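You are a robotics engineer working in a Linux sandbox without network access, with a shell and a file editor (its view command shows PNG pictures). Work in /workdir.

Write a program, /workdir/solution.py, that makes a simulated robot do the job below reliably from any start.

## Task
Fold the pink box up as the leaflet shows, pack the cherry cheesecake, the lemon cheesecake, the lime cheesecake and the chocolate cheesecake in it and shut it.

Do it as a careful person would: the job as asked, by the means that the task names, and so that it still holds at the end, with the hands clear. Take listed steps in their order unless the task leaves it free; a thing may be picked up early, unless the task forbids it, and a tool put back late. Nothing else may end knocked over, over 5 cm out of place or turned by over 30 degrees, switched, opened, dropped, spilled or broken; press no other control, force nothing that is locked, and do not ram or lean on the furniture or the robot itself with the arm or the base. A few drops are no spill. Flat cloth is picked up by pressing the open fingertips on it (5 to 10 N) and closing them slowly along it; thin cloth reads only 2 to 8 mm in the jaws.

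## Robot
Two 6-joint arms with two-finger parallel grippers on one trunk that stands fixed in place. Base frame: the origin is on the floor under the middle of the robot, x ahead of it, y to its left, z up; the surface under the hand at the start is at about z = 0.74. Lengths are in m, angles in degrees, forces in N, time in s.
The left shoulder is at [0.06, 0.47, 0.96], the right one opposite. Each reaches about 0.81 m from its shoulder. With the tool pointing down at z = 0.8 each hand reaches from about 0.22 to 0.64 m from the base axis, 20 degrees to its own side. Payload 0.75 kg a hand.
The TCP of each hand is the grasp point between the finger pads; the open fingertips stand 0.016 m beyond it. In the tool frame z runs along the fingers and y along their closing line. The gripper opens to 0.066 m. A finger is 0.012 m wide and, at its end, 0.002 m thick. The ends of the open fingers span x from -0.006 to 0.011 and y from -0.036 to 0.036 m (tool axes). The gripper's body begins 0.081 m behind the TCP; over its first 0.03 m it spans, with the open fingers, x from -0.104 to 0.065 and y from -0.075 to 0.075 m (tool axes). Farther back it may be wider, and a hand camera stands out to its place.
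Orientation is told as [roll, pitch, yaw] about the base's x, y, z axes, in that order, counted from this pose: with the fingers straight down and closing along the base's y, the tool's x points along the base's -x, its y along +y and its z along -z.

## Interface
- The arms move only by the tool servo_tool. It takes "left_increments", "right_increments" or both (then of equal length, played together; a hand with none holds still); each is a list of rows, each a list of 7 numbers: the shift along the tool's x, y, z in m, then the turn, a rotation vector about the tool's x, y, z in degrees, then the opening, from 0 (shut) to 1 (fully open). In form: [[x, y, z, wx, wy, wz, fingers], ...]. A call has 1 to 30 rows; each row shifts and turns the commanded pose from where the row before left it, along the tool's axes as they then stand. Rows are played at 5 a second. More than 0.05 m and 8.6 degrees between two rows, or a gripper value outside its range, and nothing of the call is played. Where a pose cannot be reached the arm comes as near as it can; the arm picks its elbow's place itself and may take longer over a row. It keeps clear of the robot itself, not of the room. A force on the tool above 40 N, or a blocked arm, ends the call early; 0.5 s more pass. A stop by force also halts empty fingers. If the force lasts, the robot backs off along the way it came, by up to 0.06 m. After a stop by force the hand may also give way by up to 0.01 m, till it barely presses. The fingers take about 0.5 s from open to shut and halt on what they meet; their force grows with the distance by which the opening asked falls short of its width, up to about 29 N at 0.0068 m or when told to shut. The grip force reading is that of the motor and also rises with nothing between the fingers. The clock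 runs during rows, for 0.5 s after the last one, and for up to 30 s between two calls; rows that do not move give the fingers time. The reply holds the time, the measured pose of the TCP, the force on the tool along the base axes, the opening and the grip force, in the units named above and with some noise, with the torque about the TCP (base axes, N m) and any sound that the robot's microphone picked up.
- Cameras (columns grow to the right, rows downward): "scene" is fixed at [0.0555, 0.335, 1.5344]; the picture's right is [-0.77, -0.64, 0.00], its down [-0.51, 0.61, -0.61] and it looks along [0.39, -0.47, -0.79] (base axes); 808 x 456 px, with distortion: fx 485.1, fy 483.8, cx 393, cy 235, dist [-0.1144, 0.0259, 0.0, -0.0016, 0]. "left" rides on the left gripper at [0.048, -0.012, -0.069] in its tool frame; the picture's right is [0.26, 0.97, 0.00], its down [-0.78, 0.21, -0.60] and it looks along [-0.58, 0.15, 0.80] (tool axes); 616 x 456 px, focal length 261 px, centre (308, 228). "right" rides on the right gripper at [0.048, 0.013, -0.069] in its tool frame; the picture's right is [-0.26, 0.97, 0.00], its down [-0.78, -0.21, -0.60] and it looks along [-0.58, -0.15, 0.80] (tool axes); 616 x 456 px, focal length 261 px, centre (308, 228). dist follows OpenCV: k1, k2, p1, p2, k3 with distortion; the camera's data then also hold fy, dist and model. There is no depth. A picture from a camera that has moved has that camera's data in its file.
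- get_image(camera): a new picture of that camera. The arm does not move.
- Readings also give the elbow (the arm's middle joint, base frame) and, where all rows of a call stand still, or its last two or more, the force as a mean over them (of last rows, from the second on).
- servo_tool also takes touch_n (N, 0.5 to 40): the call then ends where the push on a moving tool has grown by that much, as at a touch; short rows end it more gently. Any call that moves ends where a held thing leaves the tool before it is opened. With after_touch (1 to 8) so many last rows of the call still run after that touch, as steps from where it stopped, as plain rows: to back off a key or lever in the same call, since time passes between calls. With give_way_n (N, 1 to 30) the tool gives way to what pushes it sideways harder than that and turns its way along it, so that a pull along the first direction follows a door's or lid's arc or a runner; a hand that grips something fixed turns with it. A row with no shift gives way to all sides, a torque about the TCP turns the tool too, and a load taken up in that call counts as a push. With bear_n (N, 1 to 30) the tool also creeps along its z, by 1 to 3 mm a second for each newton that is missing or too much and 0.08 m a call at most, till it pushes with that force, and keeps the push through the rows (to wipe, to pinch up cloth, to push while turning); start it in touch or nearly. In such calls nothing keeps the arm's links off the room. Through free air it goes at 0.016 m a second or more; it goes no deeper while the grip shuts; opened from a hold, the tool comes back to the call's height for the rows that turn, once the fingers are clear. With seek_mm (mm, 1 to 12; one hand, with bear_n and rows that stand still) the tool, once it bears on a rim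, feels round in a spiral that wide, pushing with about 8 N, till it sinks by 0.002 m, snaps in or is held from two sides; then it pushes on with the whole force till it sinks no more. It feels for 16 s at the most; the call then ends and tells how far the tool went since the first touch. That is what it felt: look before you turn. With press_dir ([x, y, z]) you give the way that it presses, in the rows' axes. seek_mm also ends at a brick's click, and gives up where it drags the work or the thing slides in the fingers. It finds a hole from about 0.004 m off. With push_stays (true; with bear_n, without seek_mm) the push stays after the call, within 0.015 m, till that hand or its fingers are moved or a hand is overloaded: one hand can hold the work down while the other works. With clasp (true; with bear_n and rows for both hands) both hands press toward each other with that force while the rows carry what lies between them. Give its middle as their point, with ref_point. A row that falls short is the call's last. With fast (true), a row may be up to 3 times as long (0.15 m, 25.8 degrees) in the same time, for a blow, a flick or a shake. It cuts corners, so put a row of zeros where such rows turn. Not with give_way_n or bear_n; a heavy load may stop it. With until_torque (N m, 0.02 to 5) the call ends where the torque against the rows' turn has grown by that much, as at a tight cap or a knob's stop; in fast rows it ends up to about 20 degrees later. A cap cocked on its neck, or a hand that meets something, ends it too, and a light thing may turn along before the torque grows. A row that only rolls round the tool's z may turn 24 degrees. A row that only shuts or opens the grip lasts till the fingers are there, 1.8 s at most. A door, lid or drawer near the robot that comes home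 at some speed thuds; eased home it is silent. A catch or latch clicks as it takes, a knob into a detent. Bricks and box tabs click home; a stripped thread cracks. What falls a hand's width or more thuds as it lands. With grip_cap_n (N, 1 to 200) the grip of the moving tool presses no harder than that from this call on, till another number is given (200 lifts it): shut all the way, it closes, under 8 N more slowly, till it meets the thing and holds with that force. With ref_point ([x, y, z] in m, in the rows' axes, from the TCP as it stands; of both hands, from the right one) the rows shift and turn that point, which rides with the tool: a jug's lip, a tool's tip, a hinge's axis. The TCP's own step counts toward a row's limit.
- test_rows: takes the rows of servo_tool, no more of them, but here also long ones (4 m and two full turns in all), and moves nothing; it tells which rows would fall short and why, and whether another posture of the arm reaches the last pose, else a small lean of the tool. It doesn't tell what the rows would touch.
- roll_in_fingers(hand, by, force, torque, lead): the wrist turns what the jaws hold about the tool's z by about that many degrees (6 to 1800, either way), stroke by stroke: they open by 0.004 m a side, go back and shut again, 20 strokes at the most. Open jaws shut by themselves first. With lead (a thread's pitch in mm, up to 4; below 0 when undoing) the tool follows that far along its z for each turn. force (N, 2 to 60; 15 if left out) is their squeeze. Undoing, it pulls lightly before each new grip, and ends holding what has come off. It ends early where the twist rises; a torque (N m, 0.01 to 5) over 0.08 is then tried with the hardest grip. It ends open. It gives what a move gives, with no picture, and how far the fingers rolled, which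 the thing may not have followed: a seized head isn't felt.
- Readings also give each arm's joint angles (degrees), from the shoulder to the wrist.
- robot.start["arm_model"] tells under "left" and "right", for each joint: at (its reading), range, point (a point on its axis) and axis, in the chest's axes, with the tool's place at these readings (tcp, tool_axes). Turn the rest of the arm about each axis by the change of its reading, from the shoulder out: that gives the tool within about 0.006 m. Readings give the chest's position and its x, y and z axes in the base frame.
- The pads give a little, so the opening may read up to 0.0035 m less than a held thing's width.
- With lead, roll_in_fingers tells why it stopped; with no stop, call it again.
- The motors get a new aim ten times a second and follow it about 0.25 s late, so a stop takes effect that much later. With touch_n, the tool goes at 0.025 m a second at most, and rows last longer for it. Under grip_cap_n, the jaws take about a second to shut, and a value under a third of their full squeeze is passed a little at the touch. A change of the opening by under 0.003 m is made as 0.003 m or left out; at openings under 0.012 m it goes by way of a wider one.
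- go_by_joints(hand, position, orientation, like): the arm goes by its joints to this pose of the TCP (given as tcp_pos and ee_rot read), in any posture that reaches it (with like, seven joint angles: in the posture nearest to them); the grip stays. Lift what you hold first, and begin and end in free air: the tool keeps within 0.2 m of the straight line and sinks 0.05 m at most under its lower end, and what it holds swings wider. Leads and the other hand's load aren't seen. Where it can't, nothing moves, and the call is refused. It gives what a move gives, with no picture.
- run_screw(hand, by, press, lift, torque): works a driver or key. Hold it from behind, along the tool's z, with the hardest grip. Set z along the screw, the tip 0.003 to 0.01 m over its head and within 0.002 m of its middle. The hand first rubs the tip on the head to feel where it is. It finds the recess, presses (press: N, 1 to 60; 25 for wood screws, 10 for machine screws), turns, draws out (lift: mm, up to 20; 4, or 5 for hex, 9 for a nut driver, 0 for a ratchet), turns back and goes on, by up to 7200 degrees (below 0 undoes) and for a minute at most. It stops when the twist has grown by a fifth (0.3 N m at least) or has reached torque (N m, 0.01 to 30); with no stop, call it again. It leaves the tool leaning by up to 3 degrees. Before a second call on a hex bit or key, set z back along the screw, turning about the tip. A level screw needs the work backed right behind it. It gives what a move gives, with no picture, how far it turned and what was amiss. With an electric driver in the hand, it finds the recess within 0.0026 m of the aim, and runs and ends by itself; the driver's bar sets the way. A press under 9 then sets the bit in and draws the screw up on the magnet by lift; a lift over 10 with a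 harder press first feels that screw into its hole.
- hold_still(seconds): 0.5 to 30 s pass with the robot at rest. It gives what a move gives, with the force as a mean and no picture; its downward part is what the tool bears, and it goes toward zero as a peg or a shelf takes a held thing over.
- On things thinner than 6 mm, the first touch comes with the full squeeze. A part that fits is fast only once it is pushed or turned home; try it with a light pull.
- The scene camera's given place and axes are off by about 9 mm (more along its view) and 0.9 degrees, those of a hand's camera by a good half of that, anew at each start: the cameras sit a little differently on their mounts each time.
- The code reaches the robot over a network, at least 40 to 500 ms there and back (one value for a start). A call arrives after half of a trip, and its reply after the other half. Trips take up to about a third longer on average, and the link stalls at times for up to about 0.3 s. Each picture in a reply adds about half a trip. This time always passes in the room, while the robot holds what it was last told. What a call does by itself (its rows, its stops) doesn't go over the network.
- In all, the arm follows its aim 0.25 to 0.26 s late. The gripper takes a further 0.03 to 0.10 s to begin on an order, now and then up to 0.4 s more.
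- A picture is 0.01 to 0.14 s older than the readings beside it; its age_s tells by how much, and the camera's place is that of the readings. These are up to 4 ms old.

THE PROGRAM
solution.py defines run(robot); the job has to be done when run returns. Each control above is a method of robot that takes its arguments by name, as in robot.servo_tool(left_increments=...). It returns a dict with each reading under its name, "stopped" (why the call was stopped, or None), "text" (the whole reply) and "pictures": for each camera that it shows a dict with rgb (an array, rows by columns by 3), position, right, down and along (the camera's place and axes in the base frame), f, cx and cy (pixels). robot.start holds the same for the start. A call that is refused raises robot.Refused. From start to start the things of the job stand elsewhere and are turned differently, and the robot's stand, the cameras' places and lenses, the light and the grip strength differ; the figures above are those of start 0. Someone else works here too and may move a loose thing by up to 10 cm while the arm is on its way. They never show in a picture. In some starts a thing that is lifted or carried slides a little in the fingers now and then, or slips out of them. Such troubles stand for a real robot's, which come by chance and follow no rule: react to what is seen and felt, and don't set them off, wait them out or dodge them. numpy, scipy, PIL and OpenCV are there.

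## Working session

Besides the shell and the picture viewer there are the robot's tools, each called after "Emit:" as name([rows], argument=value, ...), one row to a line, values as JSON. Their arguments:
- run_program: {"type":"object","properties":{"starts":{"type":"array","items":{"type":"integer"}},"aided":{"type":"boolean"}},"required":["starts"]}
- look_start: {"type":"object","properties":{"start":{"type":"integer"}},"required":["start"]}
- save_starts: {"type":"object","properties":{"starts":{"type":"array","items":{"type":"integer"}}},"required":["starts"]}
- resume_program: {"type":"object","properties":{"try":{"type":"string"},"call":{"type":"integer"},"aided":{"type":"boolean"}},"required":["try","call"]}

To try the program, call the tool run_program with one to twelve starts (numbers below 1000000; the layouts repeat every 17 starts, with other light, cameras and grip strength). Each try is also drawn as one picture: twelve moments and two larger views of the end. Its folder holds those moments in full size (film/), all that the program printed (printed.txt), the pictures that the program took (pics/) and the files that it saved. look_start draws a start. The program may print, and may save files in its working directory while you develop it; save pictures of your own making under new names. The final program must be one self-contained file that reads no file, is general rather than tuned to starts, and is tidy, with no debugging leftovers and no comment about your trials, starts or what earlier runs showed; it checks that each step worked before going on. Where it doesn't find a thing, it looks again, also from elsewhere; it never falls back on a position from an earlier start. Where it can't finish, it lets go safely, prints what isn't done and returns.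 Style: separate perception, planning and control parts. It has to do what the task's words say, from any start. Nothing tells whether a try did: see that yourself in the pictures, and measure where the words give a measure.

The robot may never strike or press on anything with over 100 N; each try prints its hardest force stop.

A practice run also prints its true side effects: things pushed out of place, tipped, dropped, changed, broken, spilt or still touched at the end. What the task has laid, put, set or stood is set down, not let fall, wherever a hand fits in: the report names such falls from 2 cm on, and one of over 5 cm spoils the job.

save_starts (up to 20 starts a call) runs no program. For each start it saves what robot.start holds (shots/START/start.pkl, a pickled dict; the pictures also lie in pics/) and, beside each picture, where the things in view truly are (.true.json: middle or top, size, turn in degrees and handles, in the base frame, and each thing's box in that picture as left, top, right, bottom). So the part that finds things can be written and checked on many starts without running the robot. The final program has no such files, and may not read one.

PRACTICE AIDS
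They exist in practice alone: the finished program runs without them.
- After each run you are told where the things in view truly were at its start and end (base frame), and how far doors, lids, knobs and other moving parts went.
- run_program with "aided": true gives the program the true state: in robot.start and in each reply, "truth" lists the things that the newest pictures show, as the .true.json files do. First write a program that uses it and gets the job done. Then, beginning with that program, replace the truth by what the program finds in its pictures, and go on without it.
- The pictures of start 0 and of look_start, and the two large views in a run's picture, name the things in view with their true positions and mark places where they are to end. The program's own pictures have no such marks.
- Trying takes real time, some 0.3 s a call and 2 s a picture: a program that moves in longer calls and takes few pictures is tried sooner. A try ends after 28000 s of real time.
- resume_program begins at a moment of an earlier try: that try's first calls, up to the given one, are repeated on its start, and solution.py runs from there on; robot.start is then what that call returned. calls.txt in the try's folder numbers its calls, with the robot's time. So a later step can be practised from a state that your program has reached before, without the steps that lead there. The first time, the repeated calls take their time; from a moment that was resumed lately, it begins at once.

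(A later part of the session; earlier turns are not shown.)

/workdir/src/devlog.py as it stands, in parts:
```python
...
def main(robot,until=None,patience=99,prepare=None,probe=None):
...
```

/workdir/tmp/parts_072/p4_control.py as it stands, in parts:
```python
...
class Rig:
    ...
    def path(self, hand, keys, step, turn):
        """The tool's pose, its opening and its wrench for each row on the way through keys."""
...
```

View /workdir/tmp/m2.png

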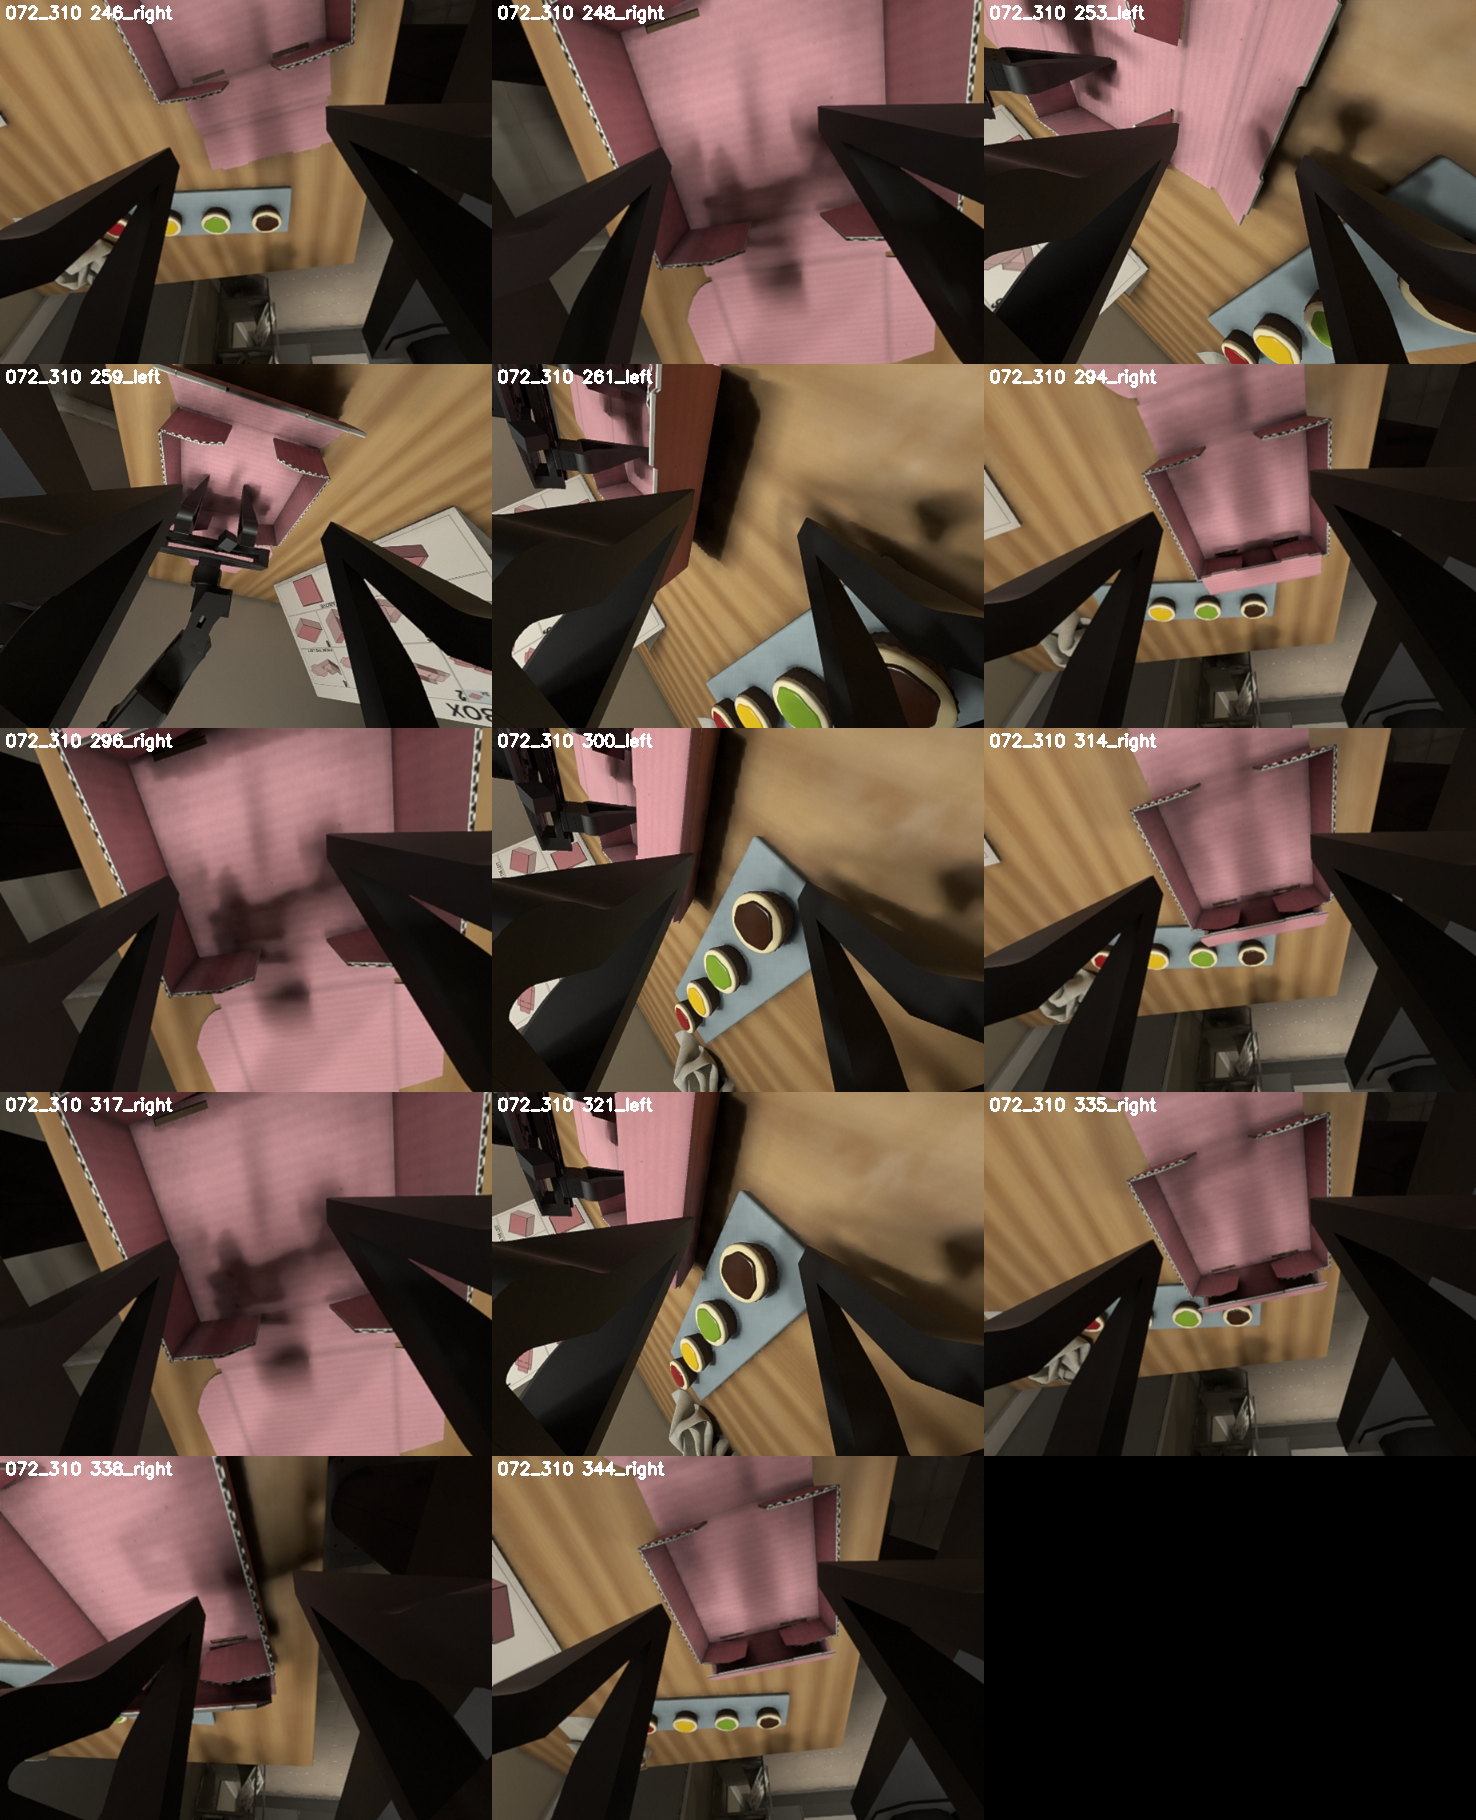

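View /workdir/tmp/m1.png

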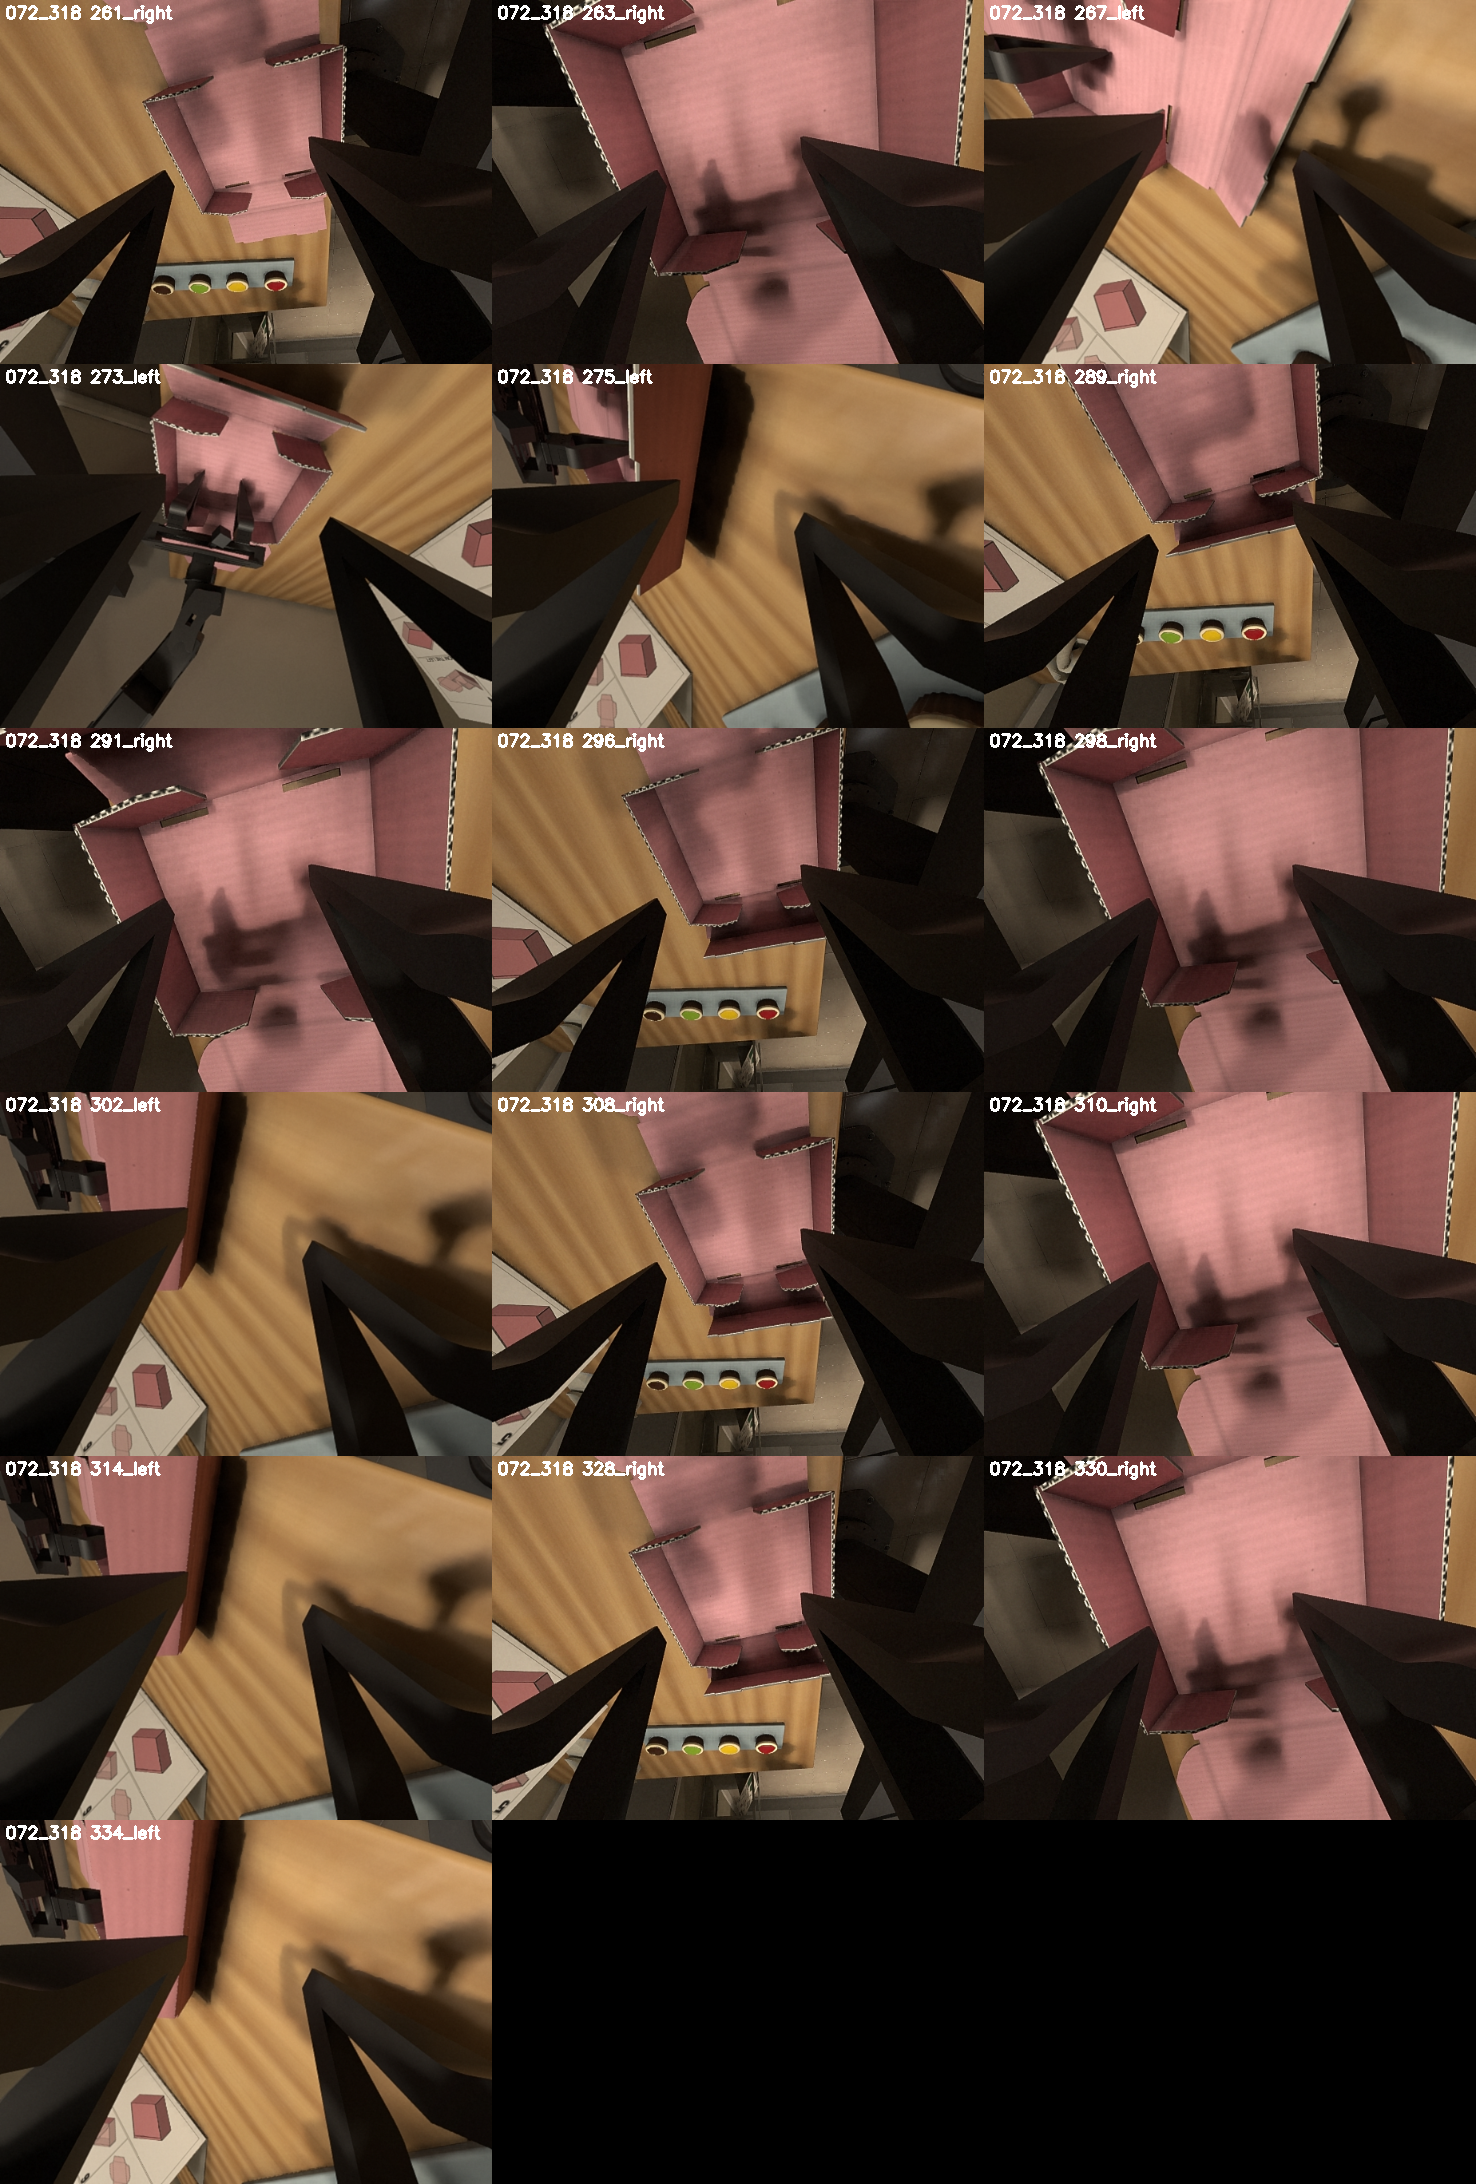

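```bash
cd /workdir; cat src/devlog.py; cat tmp/wrapper.py; cat src/faults.py | head -60
```

```text
"""development wrapper: logs beside the final program, which itself ignores the truth"""
import os
os.environ['OMP_NUM_THREADS']='1'
import sys,pickle,glob,time,traceback,copy
import final as F
from final import *
cv2.setNumThreads(1)
try:
    import threadpoolctl;threadpoolctl.threadpool_limits(1)
except Exception:pass
SHORT={'right side':'side_r','left side':'side_l','right back ear':'back_ear_r','left back ear':'back_ear_l','right front ear':'front_ear_r','left front ear':'front_ear_l','back wall':'back','front wall':'front','inner wall':'inner','wall top':'top','lid':'lid','lid flap':'flap','right lid wing':'wing_r','left lid wing':'wing_l'}
AB=dict(side_r='sR',side_l='sL',back_ear_r='bR',back_ear_l='bL',front_ear_r='fR',front_ear_l='fL',wing_r='wR',wing_l='wL',front='F',top='T',inner='I',back='B',lid='L',flap='P')
G=dict(t=0,calls=0,truth=[],known={},f=None)
def log(*a):
    if G['f']:print('%4.0f c%d'%(G['t'],G['calls']),*a,file=G['f'],flush=True)
def brief(o):return ' '.join(f'{AB[n]}{o[n]:.0f}' for n in AB if n in o and abs(o[n])>2.5)
def true_folds(tr):return {SHORT[t['name'][9:]]:t['now'] for t in tr if t['name'][9:] in SHORT}
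def where(depth=2):
    st=[f for f in traceback.extract_stack() if f.filename.endswith('final.py')]
    st=[f for f in st if f.name not in('run','persist','move','follow','adopt','call','check','look')]
    return '.'.join(f.name for f in st[-3:])
def ints(v):return '['+' '.join('%.0f'%x for x in v)+']'
def compare(w):
    tr=G['truth'];tf=true_folds(tr);e={n:w.angle(n) for n in AB};b=[t for t in tr if t['name']=='pink box']
    s='E'+ints(w.place*[1e3,1e3,57.3])+' '+brief(e)
    if b:s+=' | T'+ints([b[0]['centre'][0]*1e3,b[0]['centre'][1]*1e3,b[0]['yaw']%360])+(' tilt%d'%b[0]['tilt'] if b[0]['tilt'] else '')
    bad={n:v for n,v in tf.items() if abs(v-e[n])>3.5}
    return s+(' OFF '+' '.join(f'{AB[n]}{v:.0f}' for n,v in bad.items()) if bad else '')
def overlay(w,p,state=None,z=1):
    state=w.state if state is None else state
    o=np.clip(p.colour[...,::-1]*1.15,0,255).astype(np.uint8);o=cv2.resize(o,None,fx=z,fy=z)
    L=outline(p,inverse(on_table(state[w.PLACE]))@w.camera(p,state)[0],BLANK.frames(state[w.FOLDS:]))
    for uv,ou in zip(L.pixel,L.outer):cv2.circle(o,tuple(((uv+.5)*z-.5).round().astype(int).tolist()),1,(0,255,0) if ou else (255,255,0),-1)
    return o
def wrap(cls,name):
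    def deco(fn):
        old=getattr(cls,name);setattr(cls,name,lambda s,*a,**k:fn(old,s,*a,**k))
    return deco
def install():
    @wrap(Rig,'call')
    def _(old,s,control,**k):
        try:r=old(s,control,**k)
        except Setback as e:log('REFUSED',e);raise
        G['calls']+=1;G['t']=r.get('t',G['t']);G['last']=r;G['lastm']=r if control!='get_image' else G.get('lastm')
        if r.get('truth') and control=='get_image':G['truth']=r['truth']
        extra=[l for l in r['text'].split('\n') if l and not l.startswith(('left_','right_','chest','t:','left joints','right joints','truth','stops so far','taken'))]
        extra=[l for l in extra if l!='taken']
        if extra:log('  !',where(),' / '.join(extra)[:260])
        return r
    @wrap(Rig,'look')
    def _(old,s,camera):
        p=old(s,camera);p.call=G['calls'];d=dict(G['last']['pictures'][camera]);d['rgb']=cv2.imencode('.png',np.asarray(d['rgb'],np.uint8))[1];p.data=d;return p
    @wrap(Rig,'move')
    def _(old,s,*a,**k):
        try:old(s,*a,**k)
        finally:
            B=s.world.box;r=G.get('lastm') or {}
            for h in HANDS:
                if h in k and r.get(h+'_force'):log('    m',where(),h[0],'tip',ints(apply(inverse(B),apply(s.world.tool(h),TIP))*1e3),'err',ints(s.error(h)@B[:3,:3]*1e3),'F',ints(np.array(r.get(h+'_mean force',r[h+'_force']))@B[:3,:3]),'w%.1f sq%.0f'%(s.gap(h),r[h+'_grip_force']))
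            if G.get('probe') and re.search(G['probe'],where()) and not sys.exc_info()[0] and not k.get('free'):
                s.call('get_image',camera='scene');log('      probe',brief(true_folds(G['truth'])))
    @wrap(World,'adopt')
    def _(old,s,fit):
        G['fit']=fit;return old(s,fit)
    def looked(old,s,pics,*a,**k):
        ps=pics if isinstance(pics,list) else [pics];before=copy.deepcopy(s);t0=time.process_time()
        ok=old(s,pics,*a,**k);f=G['fit'];n=ps[0].call
        pickle.dump((before,[(p.camera,p.call,p.joints,p.data) for p in ps],a,k,G['truth']),open(f'w{n:04d}.pkl','wb'))
        o=overlay(s,ps[0],f.state);cv2.putText(o,f'{n} {where()[-30:]} {"" if ok else "BAD"}',(5,20),0,.6,(255,255,255),2);cv2.imwrite(f'v{n:04d}.jpg',o)
        log('  see',where(),ps[0].camera[0],'ok' if ok else 'BAD',f'{f.matched}/{f.edges} s{f.stray:.3f} c{f.cover:.0f} {time.process_time()-t0:.1f}s',compare(s));return ok
    for n in('follow','align','find_blank'):wrap(World,n)(looked)
    @wrap(World,'fit_mount')
    def _(old,s,p):
        ok=old(s,p);log('  mount',p.camera,ok,ints(s.state[s.MOUNT[p.camera]]*1e3));return ok
    @wrap(Planner,'station')
    def _(old,s,names,places,*a):
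        t0=time.process_time();r=old(s,names,places,*a)
        if len(places)>1:log('  station',names,None if r[0] is None else ints(r[0]*[1e3,1e3,57.3]),'%.0f'%(r[1]*1e3),'%.1fs'%(time.process_time()-t0))
        return r
    def cakes():return ' '.join(t['name'][:3]+ints(np.array(t['centre'])*1e3)+('tilt%d'%t['tilt'] if t['tilt']>3 else '') for t in G['truth'] if t['name'].endswith('cheesecake'))
    @wrap(Job,'see_cake')
    def _(old,s,fl,*a):
        r=old(s,fl,*a);log('  cake',fl,None if r is None else ints(r*1e3),'| T',cakes());return r
    def rim(pic,cam,guess,up=None,old=F.fit_rim):
        if up is None:return old(pic,cam,guess)
        r=old(pic,cam,guess,up);log('  inhand',ints((r[0]-guess)*1e3),'share %.2f'%r[1],ints(r[0]*1e3),'| T',cakes());return r
    F.fit_rim=rim
    @wrap(Job,'search_cakes')
    def _(old,s,*a):
        try:old(s,*a)
        finally:log('  cakes',' '.join(k[:3]+ints(v*1e3) for k,v in s.world.cakes.items()),'board',None if s.world.board is None else ints(s.world.board*[1e3,1e3,57.3]),'| T',cakes())
    def save(s,tag):
        r=s.rig.robot;s.rig.robot=None
        try:pickle.dump((s,G['step'],G['calls'],G['t']),open(f'job_c{G["calls"]:04d}_t{G["t"]:.1f}_{tag}.pkl','wb'))
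        finally:s.rig.robot=r
    @wrap(Job,'persist')
    def _(old,s,title,action):
        G['step']=G['titles'].index(title);log('STEP',title,time.strftime('%X'),'cpu %.0f'%time.process_time());save(s,'step')
        if G.get('until') and title.startswith(G['until']):raise SystemExit
        def act():
            try:action()
            except Setback as e:log('SETBACK',title,':',e,'@',' '.join(f'{f.name}:{f.lineno}' for f in traceback.extract_tb(e.__traceback__) if f.filename.endswith('final.py'))[-150:]);G['setbacks']=G.get('setbacks',0)+1;raise
        return old(s,title,act)
    @wrap(Job,'recover')
    def _(old,s):
        save(s,'recover')
        if G.get('setbacks',0)>G.get('patience',99):raise SystemExit
        try:old(s)
        except Setback as e:log('SETBACK in recover:',e,'@',' '.join(f'{f.name}:{f.lineno}' for f in traceback.extract_tb(e.__traceback__) if f.filename.endswith('final.py'))[-150:]);G['setbacks']=G.get('setbacks',0)+1;raise
def upgrade(job):
    job.__dict__.setdefault("confirmed",False);job.__dict__.setdefault("seated",False)
    w=job.world
    if not hasattr(w,'packed'):w.packed={};w.held=None;job.spots=list(SPOTS);job.tried=Counter();job.taken_from=None
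def main(robot,until=None,patience=99,prepare=None,probe=None):
    G['probe']=probe
    G['f']=open('out.txt','w');G['until']=until;G['patience']=patience;install();F.print=lambda *a:log('PRINT',*a)
    st=robot.start;first=0;rec=False
    try:
        if st['t']>0:
            log('start t',st['t'],st['left_tcp_pos'],st['right_tcp_pos'])
            near=lambda f:abs(float(f.split('_t')[-1].split('_')[0])-st['t'])
            for f in sorted((f for f in sorted(glob.glob('/workdir/runs/*_'+os.getcwd().split('_')[-1]+'/job_*.pkl'))[::-1] if near(f)<5),key=near):
                job,first,G['calls'],G['t']=pickle.load(open(f,'rb'));rec='recover' in f
                if all(norm(job.rig.arms[h].reading[:3,3]-st[h+'_tcp_pos'])<0.003 for h in HANDS):break
            else:raise RuntimeError('no pickle')
            [a.__dict__.setdefault(k,False) for a in job.rig.arms.values() for k in('adrift','holding')];log('resumed',f);upgrade(job);job.rig.robot=robot
        else:job=Job(robot)
        steps=job.steps();G['titles']=[t for t,_ in steps];G['step']=first
        Job.steps=(lambda old:lambda s:old(s)[first:])(Job.steps)
        for h,k in list(job.pins.items()):
            if h=='right':job.pins[h]=BASE_PINS['right'][0]
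        if prepare:prepare(job)
        if rec:job.recover()
        job.run()
    except SystemExit:log('EXIT')
    except Exception:log('CRASH',traceback.format_exc())
    log('END',time.strftime('%X'),'cpu %.0f'%time.process_time())
import sys;sys.path.insert(0,'/workdir/src')
import devlog
def run(robot):devlog.main(robot,patience=2)
"""fault injection for practice"""
import numpy as np
from final import *
import devlog
from devlog import log,wrap,G
def once(cls,name,fn,nth=1):
    n=[0]
    @wrap(cls,name)
    def _(old,s,*a,**k):
        n[0]+=1
        return fn(old,s,*a,**k) if n[0]==nth else old(s,*a,**k)
def tuck_early(job):
    def f(old,s):
        s.doubts.update(back=(0,95),lid=(0,95),flap=(0,110));raise Setback('FAKE before tuck')
    once(Job,'tuck',f)
def tuck_mid(job):
    done=[]
    @wrap(Rig,'move')
    def _(old,s,*a,**k):
        old(s,*a,**k)
        if not done and k.get('step')==5 and k.get('rest')==3 and 'left' in k and 'right' in k:done.append(1);raise Setback('FAKE mid tuck')
def drop_cake(job,nth=2):
    def f(old,s,*a):
        r=old(s,*a);log('FAKE drop')
        s.rig.call('servo_tool',left_increments=[[0]*6+[.9]]*4);s.rig.call('servo_tool',left_increments=[[0]*6+[0]]*4);return r
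    once(Job,'take_cake',f,nth)
def shifts(job,seed=0,every=45):
    rng=np.random.default_rng(seed);nxt=[rng.integers(20,every)+20]
    @wrap(Rig,'travel')
    def _(old,s,hand,key,frame=None,lowest=0):
        w=s.world
        if G['calls']>nxt[0] and frame is not None and not job.pins and w.held is None and not any(a.holding for a in s.arms.values()) and w.angle('back','lid')<100:
            nxt[0]=G['calls']+every+rng.integers(0,30);a=rng.uniform(0,6.28);d=rng.uniform(.03,.09)
            w.state[w.PLACE]+=[d*np.cos(a),d*np.sin(a),rng.uniform(-.25,.25)];log('FAKE shift %.0f mm at %.0f deg'%(d*1e3,a*57.3));frame=w.box
        return old(s,hand,key,frame,lowest)
def cake_shifts(job,seed=0):
    rng=np.random.default_rng(seed);seen=set()
    @wrap(Job,'take_cake')
    def _(old,s,fl,*a):
        if fl not in seen and fl in('cherry','lime'):
            seen.add(fl);an=rng.uniform(1.6,4.7);s.world.cakes[fl]=s.world.cakes[fl]+rng.uniform(.04,.07)*np.array([np.cos(an),np.sin(an),0]);log('FAKE cake shift')
        return old(s,fl,*a)
```

View /workdir/runs/072_start318/film.png

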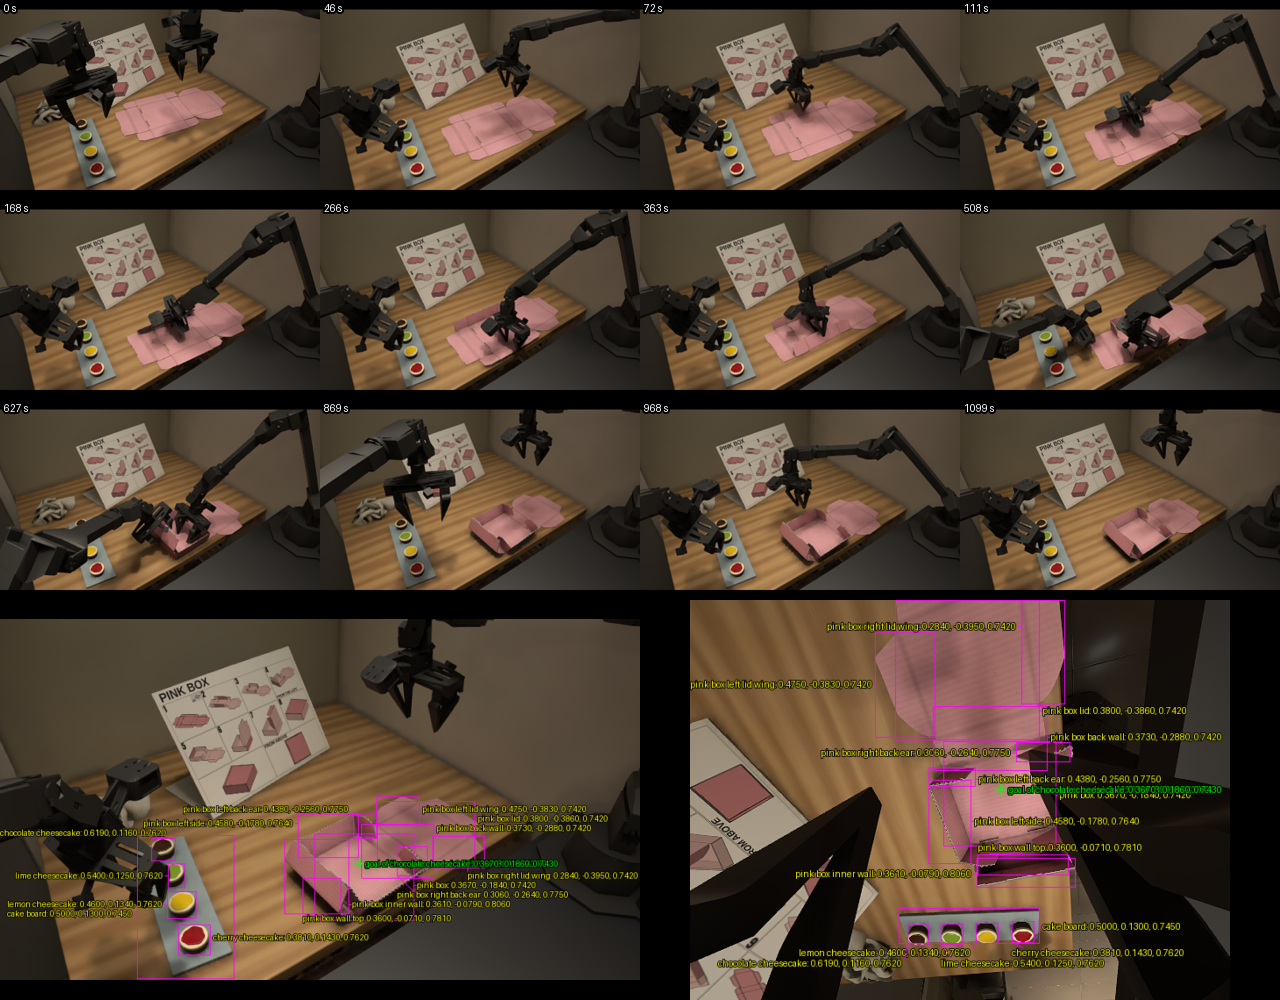

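```bash
cd /workdir; cat > solution.py <<'E'
import sys;sys.path.insert(0,'/workdir/src')
import devlog
def run(robot):devlog.main(robot,patience=1,until='raise the back',probe='roll_front|lock|draw_in|lever|press_ridge')
E
```

```text
(no output)
```

Emit:
run_program(starts=[310,318,312,319], aided=true)

```text
start 310: the program ran to its end; ended at 697 s after 269 calls; force stops 0; side effects: none; picture: runs/073_start310/film.png
truly, at the start (base frame, m): pink box middle [0.416, -0.178, 0.741], turned -168.0 degrees; cherry cheesecake middle [0.618, 0.057, 0.762], turned 82.0 degrees; pink box inside top [0.417, -0.18, 0.743], turned -168.0 degrees; lemon cheesecake middle [0.539, 0.068, 0.762], turned 132.0 degrees; lime cheesecake middle [0.459, 0.08, 0.762], turned -178.0 degrees; chocolate cheesecake middle [0.38, 0.091, 0.762], turned -128.0 degrees; pink box back wall middle [0.438, -0.28, 0.741], turned to -0.0 degrees (shut 90.0, open 0.0); pink box right side middle [0.312, -0.2, 0.741], turned to -0.0 degrees (shut 90.0, open 0.0); pink box right back ear middle [0.334, -0.301, 0.741], turned to 0.0 degrees (shut 90.0, open 0.0); pink box left side middle [0.52, -0.156, 0.741], turned to -0.0 degrees (shut 90.0, open 0.0); pink box left back ear middle [0.541, -0.257, 0.741], turned to 0.0 degrees (shut 90.0, open 0.0); pink box front wall middle [0.395, -0.077, 0.741], turned to -0.0 degrees (shut 90.0, open 0.0); pink box lid middle [0.458, -0.376, 0.741], turned to 0.0 degrees (shut 90.0, open 0.0); pink box right front ear middle [0.291, -0.097, 0.741], turned to -0.0 degrees (shut 90.0, open 0.0); pink box right lid wing middle [0.365, -0.399, 0.741], turned to 0.0 degrees (shut 90.0, open 0.0); pink box wall top middle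 [0.389, -0.049, 0.741], turned to -0.0 degrees (shut 90.0, open 0.0)
truly, at the end (base frame, m): pink box middle [0.367, -0.118, 0.741], turned -175.0 degrees; cherry cheesecake middle [0.618, 0.057, 0.762], turned 82.0 degrees; pink box inside top [0.368, -0.119, 0.743], turned -175.0 degrees; lemon cheesecake middle [0.539, 0.068, 0.762], turned 132.0 degrees; lime cheesecake middle [0.459, 0.08, 0.762], turned -178.0 degrees; chocolate cheesecake middle [0.38, 0.091, 0.762], turned -128.0 degrees; pink box wall top middle [0.361, -0.042, 0.791], turned to 81.2 degrees (shut 90.0, open 0.0); pink box inner wall middle [0.362, -0.046, 0.767], turned to 97.9 degrees (shut 90.0, open 0.0); pink box front wall middle [0.361, -0.039, 0.766], turned to 89.5 degrees (shut 90.0, open 0.0); pink box left side middle [0.449, -0.111, 0.766], turned to 89.0 degrees (shut 90.0, open 0.0); pink box right side middle [0.286, -0.124, 0.766], turned to 89.0 degrees (shut 90.0, open 0.0); pink box left back ear middle [0.428, -0.189, 0.766], turned to 88.8 degrees (shut 90.0, open 0.0); pink box right back ear middle [0.319, -0.198, 0.766], turned to 90.0 degrees (shut 90.0, open 0.0); pink box back wall middle [0.376, -0.221, 0.741], turned to -0.0 degrees (shut 90.0, open 0.0); cake board middle [0.499, 0.074, 0.745], turned 82.0 degrees; pink box lid flap middle [0.391, -0.413, 0.742], turned to 0.1 degrees (shut 90.0, open 0.0)
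truly, parts that move: pink box back wall turns from 90 (shut) to 0 (open) degrees: -0 at the start, -2.6 to 0.2 on the way, -0 at the end; pink box right side turns from 90 (shut) to 0 (open) degrees: -0 at the start, -0 to 137.7 on the way, 89 at the end; pink box right back ear turns from 90 (shut) to 0 (open) degrees: 0 at the start, -6.4 to 154.8 on the way, 90 at the end; pink box left side turns from 90 (shut) to 0 (open) degrees: -0 at the start, -0 to 135.1 on the way, 89 at the end; pink box left back ear turns from 90 (shut) to 0 (open) degrees: 0 at the start, -1.5 to 152.8 on the way, 88.8 at the end; pink box front wall turns from 90 (shut) to 0 (open) degrees: -0 at the start, -1.5 to 90.6 on the way, 89.5 at the end; pink box lid turns from 90 (shut) to 0 (open) degrees: 0 at the start, -1.9 to 0.2 on the way, -1.3 at the end; pink box right front ear turns from 90 (shut) to 0 (open) degrees: -0 at the start, -6.4 to 150.9 on the way, 89.6 at the end

start 318: the program ran to its end; ended at 760 s after 284 calls; force stops 0; side effects: none; picture: runs/073_start318/film.png
truly, at the start (base frame, m): pink box middle [0.522, -0.201, 0.741], turned 168.0 degrees; cherry cheesecake middle [0.381, 0.143, 0.762], turned -97.0 degrees; pink box inside top [0.521, -0.203, 0.743], turned 168.0 degrees; lemon cheesecake middle [0.46, 0.134, 0.762], turned -47.0 degrees; lime cheesecake middle [0.54, 0.125, 0.762], turned 3.0 degrees; chocolate cheesecake middle [0.619, 0.116, 0.762], turned 53.0 degrees; cake board middle [0.5, 0.13, 0.745], turned -97.0 degrees; pink box right side middle [0.418, -0.18, 0.741], turned to -0.0 degrees (shut 90.0, open 0.0); pink box right back ear middle [0.397, -0.281, 0.741], turned to 0.0 degrees (shut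 90.0, open 0.0); pink box right front ear middle [0.439, -0.077, 0.741], turned to -0.0 degrees (shut 90.0, open 0.0); pink box front wall middle [0.543, -0.1, 0.741], turned to -0.0 degrees (shut 90.0, open 0.0); pink box back wall middle [0.501, -0.303, 0.741], turned to -0.0 degrees (shut 90.0, open 0.0); pink box right lid wing middle [0.387, -0.383, 0.741], turned to 0.0 degrees (shut 90.0, open 0.0); pink box wall top middle [0.548, -0.072, 0.741], turned to -0.0 degrees (shut 90.0, open 0.0); pink box inner wall middle [0.554, -0.045, 0.741], turned to 0.0 degrees (shut 90.0, open 0.0); pink box lid middle [0.481, -0.399, 0.741], turned to 0.0 degrees (shut 90.0, open 0.0)
truly, at the end (base frame, m): pink box middle [0.365, -0.119, 0.742], turned -177.0 degrees; cherry cheesecake middle [0.381, 0.143, 0.762], turned -97.0 degrees; pink box inside top [0.365, -0.121, 0.743], turned -177.0 degrees; lemon cheesecake middle [0.46, 0.134, 0.762], turned -47.0 degrees; lime cheesecake middle [0.54, 0.125, 0.762], turned 3.0 degrees; pink box wall top middle [0.361, -0.043, 0.791], turned to 82.0 degrees (shut 90.0, open 0.0); pink box inner wall middle [0.361, -0.047, 0.767], turned to 97.1 degrees (shut 90.0, open 0.0); pink box front wall middle [0.361, -0.04, 0.766], turned to 89.5 degrees (shut 90.0, open 0.0); pink box left side middle [0.447, -0.115, 0.766], turned to 89.0 degrees (shut 90.0, open 0.0); pink box right side middle [0.283, -0.124, 0.766], turned to 88.9 degrees (shut 90.0, open 0.0); pink box left back ear middle [0.424, -0.192, 0.767], turned to 90.0 degrees (shut 90.0, open 0.0); pink box right back ear middle [0.315, -0.198, 0.767], turned to 89.1 degrees (shut 90.0, open 0.0); pink box back wall middle [0.371, -0.223, 0.742], turned to -0.1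 degrees (shut 90.0, open 0.0); cake board middle [0.5, 0.13, 0.745], turned -97.0 degrees; pink box lid flap middle [0.381, -0.415, 0.742], turned to 0.8 degrees (shut 90.0, open 0.0); pink box lid middle [0.376, -0.321, 0.741], turned to 0.1 degrees (shut 90.0, open 0.0)
truly, parts that move: pink box right side turns from 90 (shut) to 0 (open) degrees: -0 at the start, -0 to 136.8 on the way, 88.9 at the end; pink box right back ear turns from 90 (shut) to 0 (open) degrees: 0 at the start, -4.7 to 154 on the way, 89.1 at the end; pink box right front ear turns from 90 (shut) to 0 (open) degrees: -0 at the start, -4.7 to 150.6 on the way, 89.6 at the end; pink box front wall turns from 90 (shut) to 0 (open) degrees: -0 at the start, -1.1 to 90.5 on the way, 89.5 at the end; pink box back wall turns from 90 (shut) to 0 (open) degrees: -0 at the start, -2.2 to 0.2 on the way, -0.1 at the end; pink box right lid wing turns from 90 (shut) to 0 (open) degrees: 0 at the start, 0 to 0.1 on the way, 0.1 at the end; pink box wall top turns from 90 (shut) to 0 (open) degrees: -0 at the start, -0.3 to 98 on the way, 82 at the end; pink box inner wall turns from 90 (shut) to 0 (open) degrees: 0 at the start, -2.3 to 108.9 on the way, 97.1 at the end

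start 312: the program ran to its end; ended at 790 s after 307 calls; force stops 0; side effects: none; picture: runs/073_start312/film.png
truly, at the start (base frame, m): pink box middle [0.414, -0.237, 0.741], turned 155.0 degrees; cherry cheesecake middle [0.317, 0.057, 0.762], turned -78.0 degrees; pink box inside top [0.413, -0.238, 0.743], turned 155.0 degrees; lemon cheesecake middle [0.395, 0.073, 0.762], turned -28.0 degrees; lime cheesecake middle [0.473, 0.09, 0.762], turned 22.0 degrees; chocolate cheesecake middle [0.551, 0.107, 0.762], turned 72.0 degrees; cake board middle [0.434, 0.082, 0.745], turned -78.0 degrees; pink box right side middle [0.318, -0.192, 0.741], turned to -0.0 degrees (shut 90.0, open 0.0); pink box right front ear middle [0.362, -0.097, 0.741], turned to -0.0 degrees (shut 90.0, open 0.0); pink box front wall middle [0.458, -0.142, 0.741], turned to -0.0 degrees (shut 90.0, open 0.0); pink box wall top middle [0.469, -0.117, 0.741], turned to -0.0 degrees (shut 90.0, open 0.0); pink box inner wall middle [0.481, -0.092, 0.741], turned to 0.0 degrees (shut 90.0, open 0.0); pink box right back ear middle [0.275, -0.286, 0.741], turned to 0.0 degrees (shut 90.0, open 0.0); pink box back wall middle [0.371, -0.331, 0.741], turned to -0.0 degrees (shut 90.0, open 0.0); pink box left side middle [0.51, -0.281, 0.741], turned to -0.0 degrees (shut 90.0, open 0.0); pink box left front ear middle [0.554, -0.186, 0.741], turned to -0.0 degrees (shut 90.0, open 0.0)
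truly, at the end (base frame, m): pink box middle [0.329, -0.119, 0.741], turned -177.0 degrees; cherry cheesecake middle [0.317, 0.057, 0.762], turned -78.0 degrees; pink box inside top [0.329, -0.12, 0.743], turned -177.0 degrees; lemon cheesecake middle [0.395, 0.073, 0.762], turned -28.0 degrees; lime cheesecake middle [0.473, 0.09, 0.762], turned 22.0 degrees; chocolate cheesecake middle [0.551, 0.107, 0.762], turned 72.0 degrees; pink box wall top middle [0.325, -0.043, 0.791], turned to 85.8 degrees (shut 90.0, open 0.0); pink box inner wall middle [0.325, -0.046, 0.767], turned to 93.4 degrees (shut 90.0, open 0.0); pink box front wall middle [0.324, -0.039, 0.766], turned to 89.4 degrees (shut 90.0, open 0.0); pink box right side middle [0.247, -0.124, 0.766], turned to 89.1 degrees (shut 90.0, open 0.0); pink box left side middle [0.411, -0.114, 0.766], turned to 89.1 degrees (shut 90.0, open 0.0); pink box right back ear middle [0.279, -0.198, 0.766], turned to 89.8 degrees (shut 90.0, open 0.0); pink box left back ear middle [0.388, -0.191, 0.766], turned to 88.7 degrees (shut 90.0, open 0.0); cake board middle [0.434, 0.082, 0.745], turned -78.0 degrees; pink box back wall middle [0.335, -0.222, 0.742], turned to 0.1 degrees (shut 90.0, open 0.0); pink box lid flap middle [0.347, -0.414, 0.742], turned to 0.3 degrees (shut 90.0, open 0.0)
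truly, parts that move: pink box right side turns from 90 (shut) to 0 (open) degrees: -0 at the start, -0 to 135.8 on the way, 89.1 at the end; pink box right front ear turns from 90 (shut) to 0 (open) degrees: -0 at the start, -2.7 to 150.4 on the way, 89.6 at the end; pink box front wall turns from 90 (shut) to 0 (open) degrees: -0 at the start, -0.8 to 90.5 on the way, 89.4 at the end; pink box wall top turns from 90 (shut) to 0 (open) degrees: -0 at the start, -0.3 to 86 on the way, 85.8 at the end; pink box inner wall turns from 90 (shut) to 0 (open) degrees: 0 at the start, 0 to 116.1 on the way, 93.4 at the end; pink box right back ear turns from 90 (shut) to 0 (open) degrees: 0 at the start, -2.7 to 154.8 on the way, 89.8 at the end; pink box back wall turns from 90 (shut) to 0 (open) degrees: -0 at the start, -3.2 to 0.2 on the way, 0.1 at the end; pink box left side turns from 90 (shut) to 0 (open) degrees: -0 at the start, -0 to 137.7 on the way, 89.1 at the end

start 319: the program ran to its end; ended at 666 s after 254 calls; force stops 0; side effects: cake box is still touched; picture: runs/073_start319/film.png
truly, at the start (base frame, m): pink box middle [0.401, -0.135, 0.741], turned 169.0 degrees; cherry cheesecake middle [0.565, 0.162, 0.762], turned 85.0 degrees; pink box inside top [0.401, -0.137, 0.743], turned 169.0 degrees; lemon cheesecake middle [0.485, 0.169, 0.762], turned 135.0 degrees; lime cheesecake middle [0.406, 0.177, 0.762], turned -175.0 degrees; chocolate cheesecake middle [0.326, 0.184, 0.762], turned -125.0 degrees; pink box right side middle [0.297, -0.114, 0.741], turned to -0.0 degrees (shut 90.0, open 0.0); pink box right front ear middle [0.317, -0.011, 0.741], turned to -0.0 degrees (shut 90.0, open 0.0); pink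 box front wall middle [0.421, -0.033, 0.741], turned to -0.0 degrees (shut 90.0, open 0.0); pink box right back ear middle [0.277, -0.216, 0.741], turned to 0.0 degrees (shut 90.0, open 0.0); pink box back wall middle [0.381, -0.237, 0.741], turned to -0.0 degrees (shut 90.0, open 0.0); pink box wall top middle [0.427, -0.006, 0.741], turned to -0.0 degrees (shut 90.0, open 0.0); pink box inner wall middle [0.432, 0.021, 0.741], turned to 0.0 degrees (shut 90.0, open 0.0); pink box left side middle [0.505, -0.155, 0.741], turned to -0.0 degrees (shut 90.0, open 0.0); cake board middle [0.445, 0.173, 0.745], turned 85.0 degrees; pink box left front ear middle [0.525, -0.052, 0.741], turned to -0.0 degrees (shut 90.0, open 0.0)
truly, at the end (base frame, m): pink box middle [0.363, -0.201, 0.741], turned -177.0 degrees; cherry cheesecake middle [0.565, 0.162, 0.762], turned 85.0 degrees; pink box inside top [0.363, -0.202, 0.743], turned -177.0 degrees; lemon cheesecake middle [0.485, 0.169, 0.762], turned 135.0 degrees; lime cheesecake middle [0.406, 0.177, 0.762], turned -175.0 degrees; chocolate cheesecake middle [0.326, 0.184, 0.762], turned -125.0 degrees; pink box right side middle [0.278, -0.205, 0.766], turned to 81.3 degrees (shut 90.0, open 0.0); pink box right back ear middle [0.31, -0.279, 0.77], turned to 89.9 degrees (shut 90.0, open 0.0); pink box inner wall middle [0.356, -0.068, 0.799], turned to 21.0 degrees (shut 90.0, open 0.0); pink box back wall middle [0.369, -0.304, 0.741], turned to 0.1 degrees (shut 90.0, open 0.0); pink box left back ear middle [0.426, -0.274, 0.77], turned to 88.5 degrees (shut 90.0, open 0.0); pink box wall top middle [0.356, -0.08, 0.774], turned to 6.6 degrees (shut 90.0, open 0.0); pink box right front ear middle [0.303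, -0.127, 0.77], turned to 87.6 degrees (shut 90.0, open 0.0); pink box left side middle [0.449, -0.196, 0.766], turned to 80.4 degrees (shut 90.0, open 0.0); pink box front wall middle [0.358, -0.102, 0.757], turned to 38.0 degrees (shut 90.0, open 0.0); pink box left front ear middle [0.416, -0.119, 0.771], turned to 85.5 degrees (shut 90.0, open 0.0)
truly, parts that move: pink box right side turns from 90 (shut) to 0 (open) degrees: -0 at the start, -0 to 136.2 on the way, 81.3 at the end; pink box right front ear turns from 90 (shut) to 0 (open) degrees: -0 at the start, -3.4 to 151.1 on the way, 87.6 at the end; pink box front wall turns from 90 (shut) to 0 (open) degrees: -0 at the start, -2.8 to 79 on the way, 38 at the end; pink box right back ear turns from 90 (shut) to 0 (open) degrees: 0 at the start, -3.4 to 155 on the way, 89.9 at the end; pink box back wall turns from 90 (shut) to 0 (open) degrees: -0 at the start, -1.1 to 0.3 on the way, 0.1 at the end; pink box wall top turns from 90 (shut) to 0 (open) degrees: -0 at the start, -0.4 to 19.6 on the way, 6.6 at the end; pink box inner wall turns from 90 (shut) to 0 (open) degrees: 0 at the start, 0 to 45.5 on the way, 21 at the end; pink box left side turns from 90 (shut) to 0 (open) degrees: -0 at the start, -0 to 135.6 on the way, 80.4 at the end
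```

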